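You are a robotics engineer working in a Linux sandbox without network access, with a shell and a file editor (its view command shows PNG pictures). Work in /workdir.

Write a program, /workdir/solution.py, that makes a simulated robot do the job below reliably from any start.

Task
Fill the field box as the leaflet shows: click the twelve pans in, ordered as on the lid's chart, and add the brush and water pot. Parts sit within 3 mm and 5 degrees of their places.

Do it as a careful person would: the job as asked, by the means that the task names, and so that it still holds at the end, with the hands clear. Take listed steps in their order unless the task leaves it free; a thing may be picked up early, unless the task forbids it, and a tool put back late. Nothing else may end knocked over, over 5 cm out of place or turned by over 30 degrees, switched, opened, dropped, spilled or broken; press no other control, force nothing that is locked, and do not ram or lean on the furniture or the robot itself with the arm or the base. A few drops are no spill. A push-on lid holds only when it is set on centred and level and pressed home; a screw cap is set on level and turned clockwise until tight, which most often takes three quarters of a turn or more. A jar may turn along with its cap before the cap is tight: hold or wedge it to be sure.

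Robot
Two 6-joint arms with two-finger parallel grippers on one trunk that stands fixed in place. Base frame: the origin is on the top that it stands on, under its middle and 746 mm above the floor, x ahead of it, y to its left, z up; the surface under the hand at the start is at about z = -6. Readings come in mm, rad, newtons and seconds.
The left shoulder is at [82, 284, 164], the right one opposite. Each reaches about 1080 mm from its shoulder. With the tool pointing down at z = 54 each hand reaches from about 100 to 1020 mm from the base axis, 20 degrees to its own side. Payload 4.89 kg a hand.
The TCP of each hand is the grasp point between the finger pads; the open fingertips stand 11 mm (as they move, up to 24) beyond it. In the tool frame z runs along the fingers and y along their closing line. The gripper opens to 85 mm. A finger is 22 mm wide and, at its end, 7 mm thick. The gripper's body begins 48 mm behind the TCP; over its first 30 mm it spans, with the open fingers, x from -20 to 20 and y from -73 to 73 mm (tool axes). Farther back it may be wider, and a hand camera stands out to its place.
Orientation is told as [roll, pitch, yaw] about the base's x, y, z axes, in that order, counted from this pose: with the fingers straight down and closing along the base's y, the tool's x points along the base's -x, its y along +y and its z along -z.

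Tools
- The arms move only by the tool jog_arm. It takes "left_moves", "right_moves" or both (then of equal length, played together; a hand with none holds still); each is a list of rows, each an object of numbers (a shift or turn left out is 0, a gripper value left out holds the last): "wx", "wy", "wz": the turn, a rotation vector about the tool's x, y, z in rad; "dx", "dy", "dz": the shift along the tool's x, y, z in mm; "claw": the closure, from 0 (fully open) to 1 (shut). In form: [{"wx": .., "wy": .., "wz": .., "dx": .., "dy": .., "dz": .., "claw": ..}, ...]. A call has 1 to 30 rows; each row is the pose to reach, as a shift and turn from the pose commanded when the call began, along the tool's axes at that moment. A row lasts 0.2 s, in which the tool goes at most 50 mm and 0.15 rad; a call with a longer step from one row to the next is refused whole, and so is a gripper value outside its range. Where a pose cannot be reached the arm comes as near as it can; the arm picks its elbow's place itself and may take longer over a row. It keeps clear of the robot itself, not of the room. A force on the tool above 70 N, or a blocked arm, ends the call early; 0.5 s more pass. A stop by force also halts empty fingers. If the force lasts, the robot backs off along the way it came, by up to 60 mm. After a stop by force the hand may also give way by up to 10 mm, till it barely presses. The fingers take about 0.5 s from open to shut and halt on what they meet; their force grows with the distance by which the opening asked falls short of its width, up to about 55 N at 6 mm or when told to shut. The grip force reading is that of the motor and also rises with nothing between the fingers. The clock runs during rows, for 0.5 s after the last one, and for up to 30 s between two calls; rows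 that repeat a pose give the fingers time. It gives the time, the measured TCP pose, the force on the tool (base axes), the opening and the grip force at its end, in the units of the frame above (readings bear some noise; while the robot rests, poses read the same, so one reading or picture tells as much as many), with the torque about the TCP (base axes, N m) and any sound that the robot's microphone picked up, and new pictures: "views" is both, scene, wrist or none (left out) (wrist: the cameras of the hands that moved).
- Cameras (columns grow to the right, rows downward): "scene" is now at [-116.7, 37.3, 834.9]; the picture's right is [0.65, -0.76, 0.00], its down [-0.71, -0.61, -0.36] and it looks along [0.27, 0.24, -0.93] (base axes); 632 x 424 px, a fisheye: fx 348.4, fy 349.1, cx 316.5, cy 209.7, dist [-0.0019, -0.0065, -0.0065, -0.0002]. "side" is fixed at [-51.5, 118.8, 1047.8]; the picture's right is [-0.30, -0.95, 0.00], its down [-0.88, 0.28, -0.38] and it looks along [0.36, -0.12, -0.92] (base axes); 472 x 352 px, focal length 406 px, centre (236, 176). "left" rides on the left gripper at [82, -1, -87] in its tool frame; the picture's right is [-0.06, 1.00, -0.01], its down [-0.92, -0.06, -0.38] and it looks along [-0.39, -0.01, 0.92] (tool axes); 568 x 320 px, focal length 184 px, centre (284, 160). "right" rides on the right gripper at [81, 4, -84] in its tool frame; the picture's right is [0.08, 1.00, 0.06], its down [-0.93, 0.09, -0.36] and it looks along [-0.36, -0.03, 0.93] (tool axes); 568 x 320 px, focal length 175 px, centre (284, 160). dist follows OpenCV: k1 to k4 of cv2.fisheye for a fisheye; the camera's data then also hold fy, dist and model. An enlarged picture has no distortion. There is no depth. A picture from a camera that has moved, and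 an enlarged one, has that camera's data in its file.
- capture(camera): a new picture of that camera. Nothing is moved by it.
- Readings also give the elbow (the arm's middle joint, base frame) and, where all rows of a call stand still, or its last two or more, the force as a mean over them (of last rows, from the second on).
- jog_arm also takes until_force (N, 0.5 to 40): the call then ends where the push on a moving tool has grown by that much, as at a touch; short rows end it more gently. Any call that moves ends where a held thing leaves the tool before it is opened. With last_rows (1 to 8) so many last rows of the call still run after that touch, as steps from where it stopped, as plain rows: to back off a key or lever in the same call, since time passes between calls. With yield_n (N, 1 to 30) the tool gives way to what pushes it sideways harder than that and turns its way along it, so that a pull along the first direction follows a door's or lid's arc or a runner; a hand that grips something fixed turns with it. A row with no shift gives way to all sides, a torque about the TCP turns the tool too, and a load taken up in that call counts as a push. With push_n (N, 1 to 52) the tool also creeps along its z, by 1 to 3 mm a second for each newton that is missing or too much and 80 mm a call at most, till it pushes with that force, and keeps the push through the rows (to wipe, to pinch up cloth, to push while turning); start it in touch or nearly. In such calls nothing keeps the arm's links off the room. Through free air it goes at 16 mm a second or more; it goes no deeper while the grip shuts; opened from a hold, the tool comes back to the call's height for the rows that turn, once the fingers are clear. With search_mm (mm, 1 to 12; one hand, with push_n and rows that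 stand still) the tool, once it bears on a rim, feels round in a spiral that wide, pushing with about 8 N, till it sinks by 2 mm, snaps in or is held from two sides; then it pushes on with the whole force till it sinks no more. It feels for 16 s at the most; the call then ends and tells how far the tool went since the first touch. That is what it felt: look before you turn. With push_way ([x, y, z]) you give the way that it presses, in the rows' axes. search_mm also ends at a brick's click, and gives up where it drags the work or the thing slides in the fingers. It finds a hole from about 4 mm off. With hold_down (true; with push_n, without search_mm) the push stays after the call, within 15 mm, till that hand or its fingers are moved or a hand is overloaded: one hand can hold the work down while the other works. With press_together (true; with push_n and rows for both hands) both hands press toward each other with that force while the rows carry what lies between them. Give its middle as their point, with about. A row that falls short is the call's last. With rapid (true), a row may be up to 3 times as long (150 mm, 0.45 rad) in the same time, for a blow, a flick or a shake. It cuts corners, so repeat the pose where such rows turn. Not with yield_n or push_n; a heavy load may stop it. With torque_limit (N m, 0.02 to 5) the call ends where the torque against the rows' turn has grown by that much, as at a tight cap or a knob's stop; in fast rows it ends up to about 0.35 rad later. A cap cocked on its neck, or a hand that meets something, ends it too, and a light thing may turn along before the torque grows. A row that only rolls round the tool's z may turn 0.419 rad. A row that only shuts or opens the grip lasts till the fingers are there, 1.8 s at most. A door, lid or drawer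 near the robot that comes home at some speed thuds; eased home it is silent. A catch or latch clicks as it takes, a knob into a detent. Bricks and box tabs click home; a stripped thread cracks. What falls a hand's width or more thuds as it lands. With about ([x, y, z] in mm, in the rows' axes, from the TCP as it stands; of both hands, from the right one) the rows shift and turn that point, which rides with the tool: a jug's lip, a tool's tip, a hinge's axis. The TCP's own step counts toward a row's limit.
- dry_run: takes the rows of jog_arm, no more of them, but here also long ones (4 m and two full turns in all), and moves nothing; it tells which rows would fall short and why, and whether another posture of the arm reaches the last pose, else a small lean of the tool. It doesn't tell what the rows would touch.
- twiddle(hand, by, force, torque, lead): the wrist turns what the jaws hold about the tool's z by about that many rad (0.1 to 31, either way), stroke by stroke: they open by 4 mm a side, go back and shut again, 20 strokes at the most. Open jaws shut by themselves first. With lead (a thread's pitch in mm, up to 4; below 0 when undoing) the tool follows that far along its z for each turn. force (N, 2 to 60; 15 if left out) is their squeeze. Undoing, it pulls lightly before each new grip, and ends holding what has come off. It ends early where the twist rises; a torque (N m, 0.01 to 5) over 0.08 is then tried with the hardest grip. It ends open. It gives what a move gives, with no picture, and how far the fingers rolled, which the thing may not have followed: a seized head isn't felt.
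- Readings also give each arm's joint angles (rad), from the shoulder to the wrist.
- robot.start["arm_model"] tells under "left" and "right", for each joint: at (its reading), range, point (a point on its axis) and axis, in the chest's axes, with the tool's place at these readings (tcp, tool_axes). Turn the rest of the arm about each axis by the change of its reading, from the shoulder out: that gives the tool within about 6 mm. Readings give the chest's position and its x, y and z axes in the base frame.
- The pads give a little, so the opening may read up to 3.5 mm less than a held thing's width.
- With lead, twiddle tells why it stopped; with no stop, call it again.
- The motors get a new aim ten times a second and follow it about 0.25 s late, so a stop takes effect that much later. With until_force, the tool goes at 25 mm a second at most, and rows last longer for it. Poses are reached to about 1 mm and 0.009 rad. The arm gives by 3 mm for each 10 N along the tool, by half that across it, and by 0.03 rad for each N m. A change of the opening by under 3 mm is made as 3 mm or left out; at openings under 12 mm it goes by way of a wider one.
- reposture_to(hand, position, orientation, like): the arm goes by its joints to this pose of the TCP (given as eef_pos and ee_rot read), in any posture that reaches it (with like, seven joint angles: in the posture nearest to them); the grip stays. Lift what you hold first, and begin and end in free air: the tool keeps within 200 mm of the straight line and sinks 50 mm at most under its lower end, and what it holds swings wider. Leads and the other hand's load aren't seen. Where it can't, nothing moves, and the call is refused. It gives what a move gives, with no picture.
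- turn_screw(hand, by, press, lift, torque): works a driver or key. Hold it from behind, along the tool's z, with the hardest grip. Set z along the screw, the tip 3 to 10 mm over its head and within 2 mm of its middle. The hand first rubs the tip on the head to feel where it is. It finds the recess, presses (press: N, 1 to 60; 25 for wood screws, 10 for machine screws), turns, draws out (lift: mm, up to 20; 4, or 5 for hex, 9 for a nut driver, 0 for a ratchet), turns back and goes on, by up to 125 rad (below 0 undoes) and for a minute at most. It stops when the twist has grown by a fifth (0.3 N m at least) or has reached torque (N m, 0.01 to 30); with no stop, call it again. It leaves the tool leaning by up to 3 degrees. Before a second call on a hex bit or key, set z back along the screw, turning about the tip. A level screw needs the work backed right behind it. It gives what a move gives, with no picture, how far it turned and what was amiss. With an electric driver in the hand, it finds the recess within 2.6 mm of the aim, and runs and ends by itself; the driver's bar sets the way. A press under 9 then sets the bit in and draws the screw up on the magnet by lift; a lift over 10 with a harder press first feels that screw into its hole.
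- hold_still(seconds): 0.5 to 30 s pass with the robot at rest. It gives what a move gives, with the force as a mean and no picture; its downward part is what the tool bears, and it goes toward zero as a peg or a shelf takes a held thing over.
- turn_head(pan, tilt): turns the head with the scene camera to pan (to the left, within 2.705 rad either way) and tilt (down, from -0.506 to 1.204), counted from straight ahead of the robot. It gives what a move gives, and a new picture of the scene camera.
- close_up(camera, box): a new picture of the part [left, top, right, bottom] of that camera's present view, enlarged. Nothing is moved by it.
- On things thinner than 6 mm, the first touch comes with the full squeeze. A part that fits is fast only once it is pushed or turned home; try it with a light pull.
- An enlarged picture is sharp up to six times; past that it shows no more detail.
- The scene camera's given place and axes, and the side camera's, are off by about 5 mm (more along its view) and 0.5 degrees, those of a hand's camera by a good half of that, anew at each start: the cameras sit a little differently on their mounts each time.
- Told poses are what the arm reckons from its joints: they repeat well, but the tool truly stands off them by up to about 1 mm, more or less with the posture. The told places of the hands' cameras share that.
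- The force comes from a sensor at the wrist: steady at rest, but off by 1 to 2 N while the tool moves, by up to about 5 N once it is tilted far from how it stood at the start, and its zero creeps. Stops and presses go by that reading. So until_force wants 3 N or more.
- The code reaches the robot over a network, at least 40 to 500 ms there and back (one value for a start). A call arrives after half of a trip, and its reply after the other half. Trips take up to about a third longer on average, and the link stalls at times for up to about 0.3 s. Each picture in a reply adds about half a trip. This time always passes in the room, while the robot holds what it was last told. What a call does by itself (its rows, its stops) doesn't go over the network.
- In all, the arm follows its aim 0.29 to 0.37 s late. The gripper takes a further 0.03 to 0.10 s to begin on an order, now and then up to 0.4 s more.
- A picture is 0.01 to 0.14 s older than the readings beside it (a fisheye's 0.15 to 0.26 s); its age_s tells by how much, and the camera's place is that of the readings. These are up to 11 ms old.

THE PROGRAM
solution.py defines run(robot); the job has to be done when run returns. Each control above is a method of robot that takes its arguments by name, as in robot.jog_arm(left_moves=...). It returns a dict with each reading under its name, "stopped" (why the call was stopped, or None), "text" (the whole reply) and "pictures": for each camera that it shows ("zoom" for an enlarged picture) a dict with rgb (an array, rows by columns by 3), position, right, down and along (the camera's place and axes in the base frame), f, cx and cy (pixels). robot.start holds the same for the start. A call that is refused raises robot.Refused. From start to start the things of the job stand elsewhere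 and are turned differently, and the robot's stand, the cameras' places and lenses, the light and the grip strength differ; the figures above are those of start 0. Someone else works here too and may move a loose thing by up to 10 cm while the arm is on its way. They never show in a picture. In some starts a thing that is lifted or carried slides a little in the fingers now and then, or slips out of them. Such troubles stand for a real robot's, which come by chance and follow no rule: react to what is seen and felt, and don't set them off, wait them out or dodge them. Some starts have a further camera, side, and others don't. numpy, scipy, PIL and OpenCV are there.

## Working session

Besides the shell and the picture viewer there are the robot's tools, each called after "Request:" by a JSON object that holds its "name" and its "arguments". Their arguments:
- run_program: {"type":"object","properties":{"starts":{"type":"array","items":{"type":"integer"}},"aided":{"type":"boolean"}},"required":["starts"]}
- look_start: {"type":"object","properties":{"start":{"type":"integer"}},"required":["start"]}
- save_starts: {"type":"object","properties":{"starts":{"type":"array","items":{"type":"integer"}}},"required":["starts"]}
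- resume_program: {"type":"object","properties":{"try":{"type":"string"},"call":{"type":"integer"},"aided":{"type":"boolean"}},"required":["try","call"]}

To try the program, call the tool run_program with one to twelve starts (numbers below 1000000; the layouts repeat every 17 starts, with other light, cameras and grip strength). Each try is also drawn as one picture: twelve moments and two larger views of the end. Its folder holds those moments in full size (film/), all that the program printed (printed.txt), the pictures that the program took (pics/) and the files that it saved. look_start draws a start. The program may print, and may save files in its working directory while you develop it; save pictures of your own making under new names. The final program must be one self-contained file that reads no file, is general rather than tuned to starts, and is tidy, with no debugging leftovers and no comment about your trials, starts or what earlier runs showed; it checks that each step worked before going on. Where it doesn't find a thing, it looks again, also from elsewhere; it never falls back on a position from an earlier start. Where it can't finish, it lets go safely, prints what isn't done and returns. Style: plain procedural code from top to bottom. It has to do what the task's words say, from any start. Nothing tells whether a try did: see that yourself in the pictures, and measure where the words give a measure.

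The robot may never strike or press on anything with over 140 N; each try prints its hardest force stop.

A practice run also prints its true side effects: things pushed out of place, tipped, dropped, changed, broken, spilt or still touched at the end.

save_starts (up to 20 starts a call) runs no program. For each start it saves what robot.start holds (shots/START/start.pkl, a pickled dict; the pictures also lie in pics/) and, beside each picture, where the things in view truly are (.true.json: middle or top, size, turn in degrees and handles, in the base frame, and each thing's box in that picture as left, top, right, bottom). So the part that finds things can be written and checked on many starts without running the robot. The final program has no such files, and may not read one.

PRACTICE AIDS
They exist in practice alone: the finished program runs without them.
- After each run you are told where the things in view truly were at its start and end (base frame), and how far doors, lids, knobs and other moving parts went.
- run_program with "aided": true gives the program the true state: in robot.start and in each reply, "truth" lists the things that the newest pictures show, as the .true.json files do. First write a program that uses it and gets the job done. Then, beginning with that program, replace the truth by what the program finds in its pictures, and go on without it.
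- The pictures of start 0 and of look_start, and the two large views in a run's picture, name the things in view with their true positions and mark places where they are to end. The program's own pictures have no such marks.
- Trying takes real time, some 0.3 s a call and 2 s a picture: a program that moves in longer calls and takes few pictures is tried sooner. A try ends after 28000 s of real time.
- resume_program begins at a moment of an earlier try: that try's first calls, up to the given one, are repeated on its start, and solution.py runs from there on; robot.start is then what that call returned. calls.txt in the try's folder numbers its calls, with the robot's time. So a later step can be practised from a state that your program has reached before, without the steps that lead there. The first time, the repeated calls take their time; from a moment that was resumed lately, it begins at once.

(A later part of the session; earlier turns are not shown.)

View /workdir/dev/a.png

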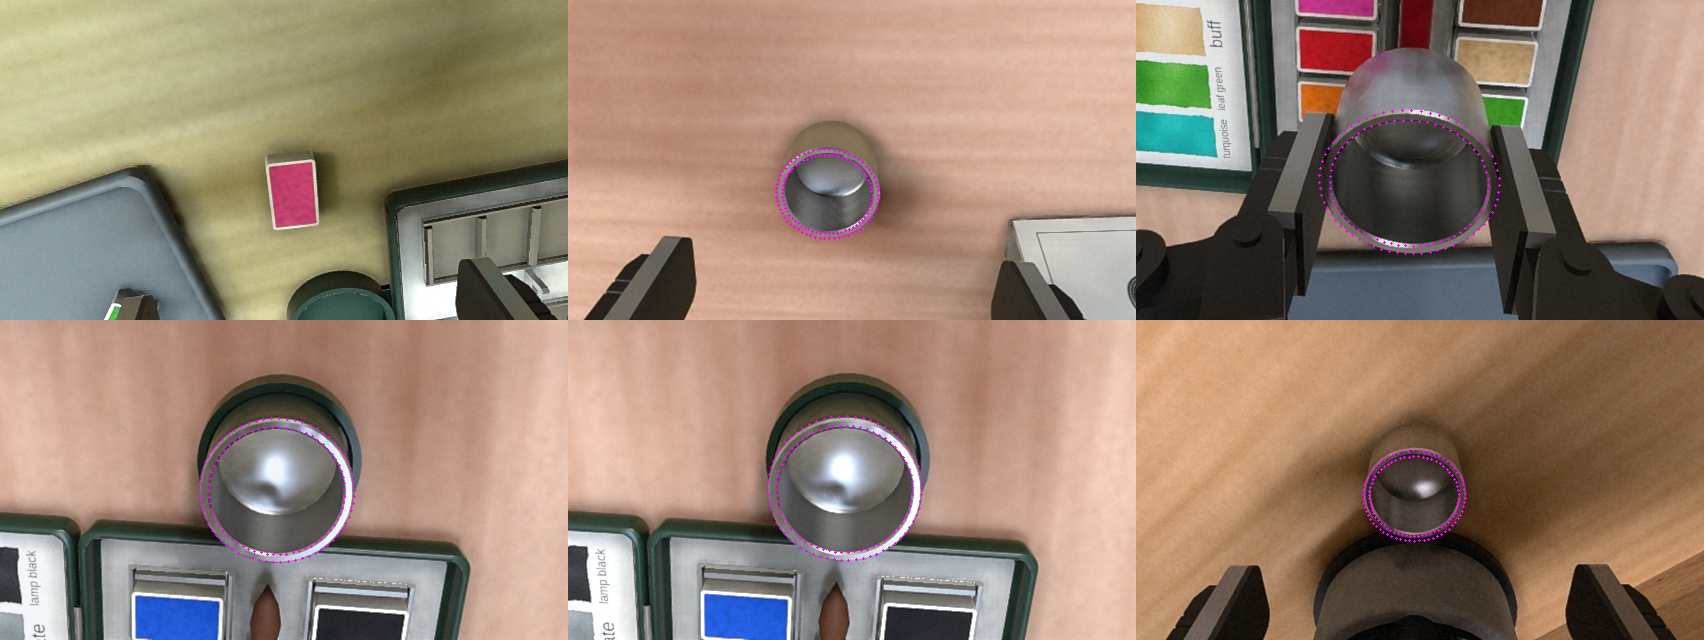

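```bash
cd /workdir/dev; wc -l src/*; cat src/a_base.py src/b_plan.py
```

```text
  214 src/a_base.py
  136 src/b_plan.py
  184 src/c_fit.py
  116 src/d_way.py
  191 src/e_find.py
  269 src/f_job.py
 1110 total
"""Fills a watercolour field box: twelve pans as on the lid's chart, then the brush, then the water pot.

Lengths are in mm. A pose is [x, y, z, roll, pitch, yaw] in the base frame. The box is [x, y, z, yaw, size]:
the middle of its steel plate, with x toward the pot's ring and y toward the lid, and a factor on all nominal sizes.
"""
from itertools import product
from types import SimpleNamespace

import cv2
import numpy as np
from scipy.ndimage import distance_transform_edt
from scipy.optimize import linear_sum_assignment
from scipy.spatial.distance import cdist
from scipy.spatial.transform import Rotation

SIDE = {'left': 1, 'right': -1}
TOOL_DOWN = np.diag([-1.0, 1.0, -1.0])
NOWHERE = np.full((1, 3), 1e6)

UPPER_ARM, FOREARM, HAND_LENGTH, WRIST_BACK, WRIST_ASIDE = 425, 392, 242, 100, 134
WIDE = 85
HOVER = 55
TRAY_RIM = 14
LEANS = (0, 0.35, -0.35, 0.7, -0.7)
SIZES = (0.88, 0.94, 1.0, 1.06, 1.12)

# Next to the brush's cradles the fingers hold a pan off centre; in this order they overhang only empty seats.
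SEATS = [(row, column) for row in (1, -1) for column in (0, 1, 3, 2, 4, 5)]
OFF_CENTRE = (-4, 4, 0, -4, 4, 0)
HANDLE_HALF, HANDLE_RADIUS = 56.2, 5.5

# The pose of a pan or pot is that of its top, the brush's that of its handle's middle, x toward the bristles.
SHAPES = {
    'pan': SimpleNamespace(ends=(-9.5, 9.5), width=30, height=10.4, grip_depth=5.5, turns=4, slides=(0, 5, -5)),
    'brush': SimpleNamespace(ends=(-56.2, 96.6), width=11.4, height=5.7, grip_depth=3, turns=2, slides=(0, 45, -45)),
    'pot': SimpleNamespace(ends=(-21, 21), width=42, height=34, grip_depth=15, turns=8, slides=(0,)),
}


def turn_z(angle):
    return Rotation.from_euler('z', angle).as_matrix()


def wrap(angle, period=2 * np.pi):
    return (angle + period / 2) % period - period / 2


def tool_axes(pose):
    return Rotation.from_euler('xyz', pose[3:]).as_matrix() @ TOOL_DOWN


def turn_of(pose):
    return Rotation.from_euler('xyz', pose[3:6])


def level_pose(point, yaw):
    return np.r_[point, 0.0, 0.0, yaw]


def raised(pose, height):
    return pose + [0, 0, height, 0, 0, 0]


def placed(pose, points):
    return pose[:3] + np.asarray(points, float) @ turn_of(pose).as_matrix().T


def chained(pose, step):
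    return np.r_[placed(pose, step[:3]), (turn_of(pose) * turn_of(step)).as_euler('xyz')]


def inverse(pose):
    back = turn_of(pose).inv()
    return np.r_[-back.apply(pose[:3]), back.as_euler('xyz')]


def apart(first, second):
    return np.linalg.norm(first[:2] - second[:2])


def in_box(box, points):
    """Base coordinates of points given in the box's own frame at its nominal size."""
    return box[:3] + box[4] * np.asarray(points, float) @ turn_z(box[3]).T


def fingertip(opening):
    """How far the fingertips stand beyond the TCP."""
    return np.sqrt(57.15 ** 2 - (opening / 2 - 5.3) ** 2) - 32.5


def near_yaw(pose, yaw):
    return np.r_[pose[:5], yaw + wrap(pose[5] - yaw)]


def read_pose(job, hand):
    return np.r_[job.reading[hand + '_eef_pos'], job.reading[hand + '_ee_rot']]


def force_on(job, hand):
    return np.array(job.reading[hand + '_wrist_force'], float)


def width_of(job, hand):
    return job.reading[hand + '_width']


def split_way(start, goals, shift, turn):
    poses = []
    for goal in goals:
        change = goal - start
        count = int(max(np.linalg.norm(change[:3]) / shift, np.linalg.norm(change[3:]) / turn)) + 1
        poses += [start + change * (i + 1) / count for i in range(count)]
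        start = goal
    return poses


def as_rows(start, poses, opening=None):
    axes = tool_axes(start)
    rows, last = [], np.zeros(3)
    for pose in poses:
        turn = Rotation.from_matrix(axes.T @ tool_axes(pose)).as_rotvec()
        long_way = turn * (1 - 2 * np.pi / (np.linalg.norm(turn) + 1e-9))
        last = long_way if np.linalg.norm(long_way - last) < np.linalg.norm(turn - last) else turn
        rows.append(dict(zip(('dx', 'dy', 'dz', 'wx', 'wy', 'wz'), np.r_[(pose - start)[:3] @ axes, last].tolist())))
        if opening is not None:
            rows[-1]['claw'] = float(np.clip(1 - opening / WIDE, 0, 1))
    return rows


def move(job, hand, goals, opening=None, step=40, settle=3, **limits):
    """Moves the hand through the goals; tells whether it got to the last one."""
    start = job.pose[hand]
    poses = split_way(start, goals, step, 0.135) + [goals[-1]] * settle
    for first in range(0, len(poses), 22):
        batch = poses[first:first + 22]
        job.reading = job.robot.jog_arm(**{hand + '_moves': as_rows(start, batch, opening)}, **limits)
        job.heard += str(job.reading.get('heard', ''))
        start = batch[-1]
        job.pose[hand] = near_yaw(read_pose(job, hand), start[5])
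        miss = abs(job.pose[hand] - start)
        if job.reading['stopped'] or miss[:3].max() > 15 or miss[3:].max() > 0.06:
            return False
    return True


def in_reach(job, hand, goals):
    rows = as_rows(job.pose[hand], split_way(job.pose[hand], goals, 400, 1.2))
    return 'fall short' not in job.robot.dry_run(**{hand + '_moves': rows})['text']


def as_view(picture):
    return SimpleNamespace(
        rgb=picture['rgb'].astype(np.float32), origin=np.array(picture['position'], float), f=picture['f'],
        axes=np.array([picture['right'], picture['down'], picture['along']], float).T,
        centre=np.array([picture['cx'], picture['cy']]), fisheye=picture.get('model') == 'fisheye')


def project(view, points):
    local = (np.asarray(points, float) - view.origin) @ view.axes
    flat = local[..., :2] / np.maximum(local[..., 2:], 1.0)
    if view.fisheye:
        radius = np.linalg.norm(flat, axis=-1, keepdims=True) + 1e-9
        flat = flat * np.arctan(radius) / radius
    return view.centre + view.f * flat


def rays(view, pixels):
    return np.concatenate([(pixels - view.centre) / view.f, np.ones(pixels.shape[:-1] + (1,))], -1) @ view.axes.T


def on_level(view, pixels, height):
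    ray = rays(view, pixels)
    return view.origin + ray * (height - view.origin[2]) / ray[..., 2:]


def corrected(view, fix):
    return SimpleNamespace(**dict(vars(view), origin=view.origin + view.axes @ fix[:3],
                                  axes=view.axes @ Rotation.from_rotvec(fix[3:]).as_matrix()))


def sample(image, pixels):
    pixels = np.clip(pixels - 0.5, -9, 9999).astype(np.float32)
    return cv2.remap(image, pixels[..., 0], pixels[..., 1], cv2.INTER_LINEAR, borderValue=(np.nan,) * 3)


def square(centre, half):
    return centre + half * np.array([[1, 1, 0], [1, -1, 0], [-1, 1, 0], [-1, -1, 0]])


def circle(radius, count=64):
    angles = np.arange(count) * 2 * np.pi / count
    return radius * np.c_[np.cos(angles), np.sin(angles), np.zeros(count)]


def lens(job, camera):
    """The camera as it stands now, without a new picture."""
    view = job.lens[camera]
    if camera not in SIDE:
        return view
    pose = job.pose[camera]
    axes = tool_axes(pose)
    return SimpleNamespace(**dict(vars(view), origin=pose[:3] + axes @ view.origin, axes=axes @ view.axes))


def look(job, camera, points):
    """An enlarged picture that takes in the points."""
    whole = lens(job, camera)
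    pixels = project(whole, points)
    size = np.array(whole.rgb.shape[1::-1])
    low = np.clip(pixels.min(0), 0, size - 30)
    high = np.clip(pixels.max(0), low + 30, size)
    view = as_view(job.robot.close_up(camera=camera, box=[int(v) for v in (*low, *high)])['pictures']['zoom'])
    view.camera = camera
    return corrected(view, job.fix.get(camera, np.zeros(6)))


def plan_of(views, centre, half, grain):
    """The views as one picture from straight above, true to scale at the centre's height."""
    corner = centre - np.r_[half, 0]
    x, y = np.meshgrid(np.arange(0, 2 * half[0], grain), np.arange(0, 2 * half[1], grain))
    points = corner + np.stack([x, y, 0 * x], -1)
    rgb = np.zeros(points.shape, np.float32)
    inset = np.ones(x.shape)
    for view in views:
        pixels = project(view, points)
        margin = np.minimum(pixels, view.rgb.shape[1::-1] - pixels).min(-1)
        blur = 0.35 * grain * view.f / np.linalg.norm(centre - view.origin)
        better = margin > inset
        rgb[better] = sample(cv2.GaussianBlur(view.rgb, (0, 0), blur), pixels)[better]
        inset[better] = margin[better]
    seen = inset > 1
    nearest = distance_transform_edt(~seen, return_distances=False, return_indices=True)
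    return SimpleNamespace(rgb=rgb[tuple(nearest)], points=points, seen=seen, grain=grain)


def scan(plan, image, angles, score):
    """Scores every place of the plan at every angle; gives the best score and its angle for each place.

    score gets mean(x, y, length, width), the image's mean over that rectangle of the turned frame.
    """
    size = int(np.hypot(*image.shape)) + 2
    best, best_angle = np.full(image.shape, -np.inf, np.float32), np.zeros(image.shape)
    for angle in angles:
        turn = turn_z(angle)[:2, :2]
        shift = np.array(image.shape[::-1]) / 2 - turn @ [size / 2, size / 2]
        turned = cv2.warpAffine(image, np.c_[turn, shift], (size, size), borderMode=cv2.BORDER_REPLICATE,
                                flags=cv2.INTER_LINEAR | cv2.WARP_INVERSE_MAP)
        blurred = {}

        def mean(x, y, length, width):
            kernel = tuple(int(side / plan.grain / 2) * 2 + 1 for side in (length, width))
            if kernel not in blurred:
                blurred[kernel] = cv2.blur(turned, kernel)
            return cv2.warpAffine(blurred[kernel], np.c_[turn, shift - turn @ [x, y] / plan.grain],
                                  image.shape[::-1], borderMode=cv2.BORDER_REPLICATE)

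        value = score(mean)
        best_angle[value > best] = angle
        best = np.maximum(best, value)
    return np.where(plan.seen, best, -np.inf), best_angle


def peaks(plan, scores, angles, least, spacing, most):
    scores, found = scores.copy(), []
    while len(found) < most and scores.max() > least:
        row, column = np.unravel_index(scores.argmax(), scores.shape)
        found.append((plan.points[row, column].copy(), angles[row, column], scores[row, column]))
        cv2.circle(scores, (int(column), int(row)), int(spacing / plan.grain), least, -1)
    return found


def whiteness(rgb):
    return np.log(rgb.min(-1) + 25)


def redness(rgb):
    return np.log((rgb[..., 0] + 8) / (rgb[..., 1] + 8))


def spot_box(views, centre, half, angles, scales):
    """The box is a pale plate and a pale chart, each in a dark frame, with a dark ring at one end."""
    plan = plan_of(views, centre, half, 2.0)
    image = np.log(plan.rgb.max(-1) + 25)
    found = []
    for s in scales:
        def score(mean):
            steps = [mean(0, s * inner, 140, 2) - mean(0, s * outer, 140, 2)
                     for inner, outer in ((-53, -61), (53, 61), (182, 190))]
            steps += [mean(s * side * 79, s * y, 2, 90) - mean(s * side * 86, s * y, 2, 90)
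                      for side in (1, -1) for y in (0, 128)]
            steps.append(mean(0, 0, 120, 14) - mean(s * 117, 0, 30, 30))
            return np.minimum(steps, 0.8).mean(0)
        found += [(*peak, s) for peak in peaks(plan, *scan(plan, image, angles, score), 0.35, 50, 1)]
    return max(found, key=lambda peak: peak[2], default=None)


def spot_leaflet(views, table):
    """The leaflet's foot is a pale margin between its dark edge and its printed border."""
    plan = plan_of(views, np.array([500, 0, table]), (220, 500), 1.5)

    def margin(mean, y, width):
        pale = mean(5, y, 1, width)
        return np.minimum(pale - mean(-0.5, y, 1, width), 0.3) + 4 * np.minimum(pale - mean(9.5, y, 1, width), 0.06)

    def score(mean):
        along = sum(margin(mean, y, 70) for y in range(-175, 176, 70))
        ends = sum(margin(mean, side * 195, 24) - abs(margin(mean, side * 224, 24)) for side in (1, -1))
        return (along + ends) / 8
    angles = np.radians(np.arange(-30, 30, 0.5))
    return peaks(plan, *scan(plan, whiteness(plan.rgb), angles, score), 0.2, 30, 1)


def spot_table_edge(views, table, side):
    plan = plan_of(views, np.array([520, side * 630, table]), (200, 170), 2.0)

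    def score(mean):
        return np.min([abs(mean(x, 4, 90, 2) - mean(x, -4, 90, 2)) for x in (-135, -45, 45, 135)], 0)
    plan.seen &= abs(plan.points[..., 0] - 520) < 2
    return peaks(plan, *scan(plan, np.log(plan.rgb[..., 0] + 25), np.radians(np.arange(-20, 20)), score), 0.12, 20, 1)


def spot_pans(plan, s):
    def score(mean):
        steps = [mean(side * 8.95 * s, 0, 1, 21) - mean(side * 6.2 * s, 0, 1, 21) for side in (1, -1)]
        steps += [mean(0, side * 14.45 * s, 11, 1) - mean(0, side * 11.7 * s, 11, 1) for side in (1, -1)]
        return np.min(steps, 0)
    return peaks(plan, *scan(plan, whiteness(plan.rgb), np.radians(np.arange(0, 180, 6)), score), 0.08, 14, 200)


def spot_brush(plan, s):
    def score(mean):
        return np.min([mean(x * s, 0, 20, 5) - np.maximum(mean(x * s, 9, 20, 2), mean(x * s, -9, 20, 2))
                       for x in (-45, -15, 15, 45)], 0)
    return peaks(plan, *scan(plan, redness(plan.rgb), np.radians(np.arange(0, 180, 3)), score), 0.4, 60, 3)


def spot_pots(plans, s):
    """The pot's rim is two circles of edges, whichever side of them is the brighter."""
    grain = plans[0].grain
    span = np.arange(-int(24 / grain), int(24 / grain) + 1) * grain
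    offset = span + 1j * span[:, None]
    ring = sum(np.exp(-((abs(offset) - radius * s) / 0.7) ** 2) for radius in (18.5, 21))
    kernel = ring / ring.sum() * np.exp(2j * np.angle(offset))
    edge = 0
    for plan in plans:
        image = cv2.GaussianBlur(np.log(plan.rgb + 25), (0, 0), 0.7)
        slope = cv2.Sobel(image, -1, 1, 0) + 1j * cv2.Sobel(image, -1, 0, 1)
        edge = edge + (slope ** 2).sum(-1) / ((abs(slope) ** 2).sum(-1) + 0.05) / len(plans)
    scores = sum(cv2.filter2D(share(edge).copy(), -1, share(kernel).copy()) for share in (np.real, np.imag))
    return peaks(plans[0], scores, 0 * scores, 0.5, 35, 3)
```

```bash
cd /workdir/dev; cat src/c_fit.py src/d_way.py
```

```text
def rectangle(half_x, half_y, count, corner):
    """Points along a rectangle's sides, and the outward direction at each."""
    along, one = np.linspace(-1, 1, count), np.ones(count)
    points = [np.c_[along * (half_x - corner), one * half_y, 0 * one],
              np.c_[one * half_x, along * (half_y - corner), 0 * one]]
    normals = np.repeat([[0, 1, 0], [1, 0, 0], [0, -1, 0], [-1, 0, 0]], count, axis=0)
    return np.vstack(points + [-side for side in points]), normals


def first_steps(colours, level, least):
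    """Where the level first rises clearly along each row of colours."""
    complete = np.isfinite(colours).all((1, 2))
    colours = np.nan_to_num(colours)
    rows = np.arange(len(colours))
    rise = level(colours[:, 14:-6]) - level(colours[:, 6:-14])
    clear = rise > np.maximum(least, 0.5 * rise.max(1, keepdims=True))
    first = clear.argmax(1) + 10
    near = first[:, None] + np.arange(-4, 11)
    change = colours[rows, first + 5] - colours[rows, first - 4]
    slope = (np.gradient(colours, axis=1)[rows[:, None], near] * change[:, None]).sum(-1)
    weights = np.maximum(slope, 0) ** 3 + 1e-9
    return (weights * near).sum(1) / weights.sum(1), complete & clear.any(1)


def fit_outline(views, image_of, outline, level, least, guess, slack, reaches, within=0.35):
    """Fits a flat outline to the edges in the views; slack tells how far each value may be off its guess.

    Gives the values and, for each view, which points of the outline lie on an edge.
    """
    points, normals = outline
    values, slack = np.array(guess, float), np.array(slack, float)
    for reach in reaches:
        edges = []
        for view in views:
            at = image_of(values, view, points)
            across = (image_of(values, view, points + np.cross([0, 0, 1], normals)) - at) @ [[0, 1], [-1, 0]]
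            across /= ((image_of(values, view, points + normals) - at) * across).sum(1, keepdims=True) + 1e-9
            step = np.clip(np.median(np.linalg.norm(across, axis=1)) / 4, 0.1, 0.25)
            offsets = np.arange(-reach - 10 * step, reach + 10.5 * step, step)
            lines = image_of(values, view, points[:, None] + offsets[:, None] * normals[:, None])
            index, found = first_steps(sample(cv2.GaussianBlur(view.rgb, (0, 0), 0.7), lines), level, least)
            edges.append((image_of(values, view, points + (offsets[0] + step * index)[:, None] * normals), across, found))
        found = np.concatenate([edge[2] for edge in edges])

        def misses(values):
            return np.concatenate([((image_of(values, view, points) - pixels) * across).sum(1)
                                   for view, (pixels, across, _) in zip(views, edges)])

        for tolerance in np.geomspace(reach, 1.5 * step, 7):
            miss = misses(values)
            slopes = np.array([misses(values + nudge) - miss for nudge in np.diag(slack) * 1e-4]) * 1e4
            weights = 10 * found / (1 + (miss / tolerance) ** 2) ** 2
            pull = slopes @ (weights * miss) + (values - guess) / (slack + 1e-12)
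            values -= slack * np.linalg.solve((slopes * weights) @ slopes.T + np.eye(len(slack)), pull)
    return values, (found & (abs(misses(values)) < max(within, 3 * step))).reshape(len(views), -1)


def without_lines(view, point, width):
    """The view with those dark lines wiped out that are, at the point's distance, thinner than the width."""
    size = int(width * view.f / np.linalg.norm(view.origin - point) / 2) * 2 + 1
    return SimpleNamespace(**dict(vars(view), rgb=cv2.morphologyEx(view.rgb, cv2.MORPH_CLOSE, np.ones((size, size)))))


def fit_box(views, guess, slack):
    """Fits the steel plate. The values are x, y, z, yaw and size, then a correction of the camera."""
    points, normals = rectangle(83, 57.85, 40, 4)
    eye = (views[0].origin - guess[:3]) @ turn_z(guess[3]) / guess[4]
    open_to_view = ((eye - points) * normals).sum(1) < 0.03 * eye[2]
    points, normals = points[open_to_view], normals[open_to_view]
    values, hits = fit_outline([without_lines(view, guess[:3], 3.3) for view in views],
                               lambda v, view, p: project(corrected(view, v[5:]), in_box(v, p)),
                               (points, normals), lambda rgb: -whiteness(rgb), 0.3,
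                               np.r_[guess, np.zeros(6)][:11], np.r_[slack, np.zeros(6)][:11], (5, 3, 1.5))
    sides = np.c_[normals[:, 0] != 0, normals[:, 1] > 0, normals[:, 1] < 0]
    return values, (hits @ sides.astype(int)).min()


def fit_pan(views, guess, slack, s):
    """Fits the edge of the paint, into which the white rim blurs a little; gives the pose and how well it was seen."""
    half = s * np.array([8.4, 13.9, 1])
    pixel = np.linalg.norm(views[0].origin - guess[:3]) / views[0].f
    values, hits = fit_outline(views, lambda v, view, p: project(view, placed(v, p * (1 - v[6] / half))),
                               rectangle(*half[:2], 16, 2), whiteness, 0.1, np.r_[guess, 0.3 * pixel],
                               np.r_[slack, 0.3 * pixel], (3, 1.5, 1))
    return values[:6], hits.mean()


def fit_brush(views, guess, slack, s):
    """Fits the red handle, which its sheen makes look thinner; gives the brush's pose and how well it was seen."""
    def image_of(values, view, points):
        axis = placed(values, [1, 0, 0]) - values[:3]
        side = np.cross(view.origin - values[:3], axis)
        side /= np.linalg.norm(side)
        if (view.origin - values[:3]) @ axis < -HANDLE_HALF * s:
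            points = np.where(points[..., :1] < 0, points * [1, 1, -1], points)
        points = points * (1 - (values[6] + values[7] * points[..., :1] / HANDLE_HALF) * [0, 1, 0])
        return project(view, values[:3] + s * points @ [axis, side, np.cross(axis, side)])

    sides = [[x, side * HANDLE_RADIUS, 0] for side in (1, -1) for x in np.linspace(-50, 52, 20)]
    ends = [[end * HANDLE_HALF, y, z] for end, z in ((-1, 3.5), (1, HANDLE_RADIUS)) for y in np.linspace(-1.5, 1.5, 6)]
    normals = np.repeat([[0, 1, 0], [0, -1, 0], [-1, 0, 0], [1, 0, 0]], [20, 20, 6, 6], axis=0)
    values, hits = fit_outline(views, image_of, (np.array(sides + ends), normals),
                               lambda rgb: -np.minimum(redness(rgb), 0.8), 0.15,
                               np.r_[guess, 0.05, 0], np.r_[slack, 0.15, 0.1], (5, 3, 2), 0.7)
    return values[:6], min(hits[:, :40].mean(), 3 * hits[:, 40:].mean())


def fit_pot(views, guess, slack, s):
    """Fits the rim, height by height; gives the pot's pose and how well it was seen."""
    found = [(guess[:3], 0, 0)]
    for height in np.arange(-slack[2], slack[2] + 0.1, 0.7):
        plans = [plan_of([view], guess[:3] + [0, 0, height], (36, 36), 0.4) for view in views]
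        found += spot_pots(plans, s)
    point, _, score = max(found, key=lambda peak: peak[2])
    return level_pose(point, guess[5]), score


FITS = {'pan': fit_pan, 'brush': fit_brush, 'pot': fit_pot}


def patch(view, pose, half_x, half_y):
    x, y = np.meshgrid(np.linspace(-half_x, half_x, 40), np.linspace(-half_y, half_y, 40))
    return np.nan_to_num(sample(view.rgb, project(view, placed(pose, np.stack([x, y, 0 * x], -1))))).reshape(-1, 3)


def best_view(views, point):
    def inset(view):
        pixel = project(view, point)
        return min(*pixel, *(view.rgb.shape[1::-1] - pixel))
    return max(views, key=inset)


def read_chart(views, box):
    """The colours of the twelve swatches as shares of the paper's white, and that white."""
    colours, whites = [], []
    for row, column in SEATS:
        pose = level_pose(in_box(box, [(column - 2.5) * 25.8, 130.5 + 26.5 * row, 0]), box[3])
        view = best_view(views, pose[:3])
        colours.append(np.median(patch(view, pose, 7, 13), 0))
        whites.append(np.percentile(patch(view, pose, 14.5 * box[4], 21 * box[4]), 85, 0) + 1)
    return (np.divide(colours, whites) - 0.08) / 0.92, np.median(whites, 0)


def colour_gaps(job, view, pose):
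    """How unlike each swatch the paint of this pan is."""
    swatches, white = job.chart[view.camera]
    if view.camera in SIDE:
        rim = sample(view.rgb, project(view, placed(pose, job.box[4] * rectangle(8.95, 14.45, 16, 2)[0]))[None])[0]
        white = white * ((np.median(np.nan_to_num(rim), 0) + 1) / white).max()
    colour = np.median(patch(view, pose, 6, 11), 0) / white
    return np.linalg.norm(np.geomspace(1 / 1.3, 1.3, 9)[:, None, None] * colour - swatches, axis=2).min(0)


def find_pans(views, centre, half, s):
    fits = [fit_pan([best_view(views, point)], level_pose(point, yaw), [5, 5, 1, 0, 0, 0.2], s)
            for point, yaw, _ in spot_pans(plan_of(views, centre + [0, 0, 13], half, 1.0), s)]
    return [pose for pose, share in fits if share > 0.8]


def find_brushes(views, centre, half, s):
    """The bristles are at that end of the handle which goes on in yellow and then brown."""
    poses = []
    for point, yaw, _ in spot_brush(plan_of(views, centre + [0, 0, 9], half, 1.5), s):
        x, y = np.meshgrid(np.arange(-130, 131.0) * s, [-10, -2, 0, 2, 10])
        points = placed(level_pose(point, yaw), np.stack([x, y, 0 * x], -1))
        strips = np.ma.masked_invalid([sample(view.rgb, project(view, points)) for view in views])
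        strip = strips.mean(0).filled(50)
        line = strip[1:4].mean(0)
        middle = 100 + np.convolve(redness(line), np.ones(113), 'same')[100:161].argmax()
        yellow = np.log((line[:, 1] + 8) / (line[:, 2] + 8))
        odd = abs(np.log((line + 8) / (strip[[0, 4]] + 8))).sum(-1).min(0)
        ends = [yellow[middle + end * 65] + odd[middle + end * np.arange(60, 88)].mean() for end in (1, -1)]
        poses.append(level_pose(points[2, middle], yaw + np.pi * np.argmax(ends)))
    return poses


def find_pots(views, centre, half, s):
    plan = plan_of(views, centre + [0, 0, 37 * s], half, 1.0)
    return [level_pose(point, 0) for point, _, score in spot_pots([plan], s) if score > 0.62]


FINDS = {'pan': find_pans, 'brush': find_brushes, 'pot': find_pots}


def place_of(job, part):
    return level_pose(in_box(job.box, part.place), job.box[3])


def over_box(job, points):
    x, y, _ = ((points - job.box[:3]) @ turn_z(job.box[3]) / job.box[4]).T
    return (abs(x) < 87) & (abs(y - 64) < 126)


def outline_of(job, kind, pose):
    (back, front), width = SHAPES[kind].ends, SHAPES[kind].width
    points = circle(front) if kind == 'pot' else rectangle((front - back) / 2, width / 2, 16, 0)[0]
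    return placed(pose, job.box[4] * (points + [(front + back) / 2, 0, 0]))


def obstacles(job, but=None):
    """Points on the tops of all things known to be on the table."""
    frame = rectangle(87, 62, 20, 0)[0]
    box = np.vstack([frame + [0, 0, 14], frame + [0, 128, 6], circle(25) + [114.7, 0, 6]])
    return np.vstack([job.leaflet, in_box(job.box, box)]
                     + [outline_of(job, thing.kind, thing.pose) for thing in job.things if thing is not but]
                     + [outline_of(job, part.kind, place_of(job, part)) for part in job.parts if part.done])


def heading(job, hand, wrist):
    x, y = wrist[:2] - job.shoulder[hand][:2]
    return np.arctan2(y, x) + SIDE[hand] * np.arcsin(min(WRIST_ASIDE / np.hypot(x, y), 0.95))


def unwound(job, hand, pose):
    """The same pose, its yaw counted so that the last joint stays within its range."""
    return near_yaw(pose, heading(job, hand, placed(pose, [0, 0, HAND_LENGTH])))


def arm_balls(job, hand, pose):
    """Middles and radii of balls round the camera, the gripper, the wrist's joints and the elbow."""
    camera, gripper, flange, wrist = placed(pose, [[-85, 0, 100], [10, 0, 100], [0, 0, 170], [0, 0, HAND_LENGTH]])
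    across = turn_z(heading(job, hand, wrist))[:, 1]
    ahead = np.cross(across, wrist - flange)
    middle = wrist - WRIST_BACK * ahead / np.linalg.norm(ahead)
    outer = middle + SIDE[hand] * WRIST_ASIDE * across
    reach = outer - job.shoulder[hand]
    length = np.linalg.norm(reach)
    bend = np.arccos(min((UPPER_ARM ** 2 + length ** 2 - FOREARM ** 2) / (2 * UPPER_ARM * length), 1))
    elbow = job.shoulder[hand] + Rotation.from_rotvec(-bend * across).apply(reach) * UPPER_ARM / length
    return np.array([camera, gripper, flange, wrist, middle, outer, elbow]), np.array([30, 60, 50, 60, 60, 60, 65])


def arm_gap(job, hand, pose, points):
    """The least distance of the arm from the points and from the table's ends, where a wall may stand."""
    balls, radii = arm_balls(job, hand, pose)
    gaps = [cdist(balls, points).min(1)] + [(point - balls) @ outward + 10 for point, outward in job.ends.values()]
    return (gaps - radii).min()


def finger_gap(pose, opening, points):
    x, y, z = ((points - pose[:3]) @ tool_axes(pose)).T
    blocks = ((11, opening / 2 + 7, fingertip(opening)), (14, opening / 2 + 22, fingertip(opening) - 16))
    return min(np.max([abs(x) - half_x, abs(y) - half_y, z - end], 0).min() for half_x, half_y, end in blocks)


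def ways_to(job, hand, goal):
    """Ways to the goal, the best first: straight, or along the free lane between the robot and the leaflet."""
    start = job.pose[hand]
    high = max(start[2], goal[2])
    ways = [[np.r_[start[:2], high, start[3:]], np.r_[goal[:2], high, goal[3:]], goal]]
    for near, far in ((280, 360), (350, 400)):
        entry, leave = (np.r_[np.clip(pose[:2], [near, -300], [far, 300]), pose[2:]] for pose in (start, goal))
        ways.append([entry, leave, goal])
    if apart(start, goal) > 150:
        ways.append(ways.pop(0))

    def lack(way):
        least = min(arm_gap(job, hand, pose, job.leaflet) for pose in split_way(start, way, 30, 0.2))
        return round(max(10 - least, 0) / 10)
    return sorted(ways, key=lack)


def travel(job, hand, goal, opening=None, onward=None):
    """Takes the hand to the goal, provided that it can go on from there to the pose onward."""
    park(job, 'left' if hand == 'right' else 'right')
    goal = unwound(job, hand, goal)
    beyond = [] if onward is None else [near_yaw(onward, goal[5])]
    for way in ways_to(job, hand, goal):
        if in_reach(job, hand, way + beyond):
            job.busy = hand
            return move(job, hand, way, opening)
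    return False


def rest_pose(hand):
    return level_pose([470, SIDE[hand] * 280, 450], 0)


def park(job, hand):
    """Takes the hand high up, out of the way of the other hand and of the head's view."""
    if job.busy == hand:
        for way in ways_to(job, hand, rest_pose(hand)):
            if in_reach(job, hand, way) and move(job, hand, way):
                break
        else:
            move(job, hand, [raised(job.pose[hand], 100), rest_pose(hand)])
        job.busy = None


def shift(job, hand, goal, opening=None, **how):
    """A short straight move."""
    return move(job, hand, [near_yaw(goal, job.pose[hand][5])], opening, **how)


def lower(job, hand, goal, step):
    """Goes down toward the goal till something is touched; gives the height that is left."""
    shift(job, hand, goal, step=step, until_force=4)
    return job.pose[hand][2] - goal[2]
```

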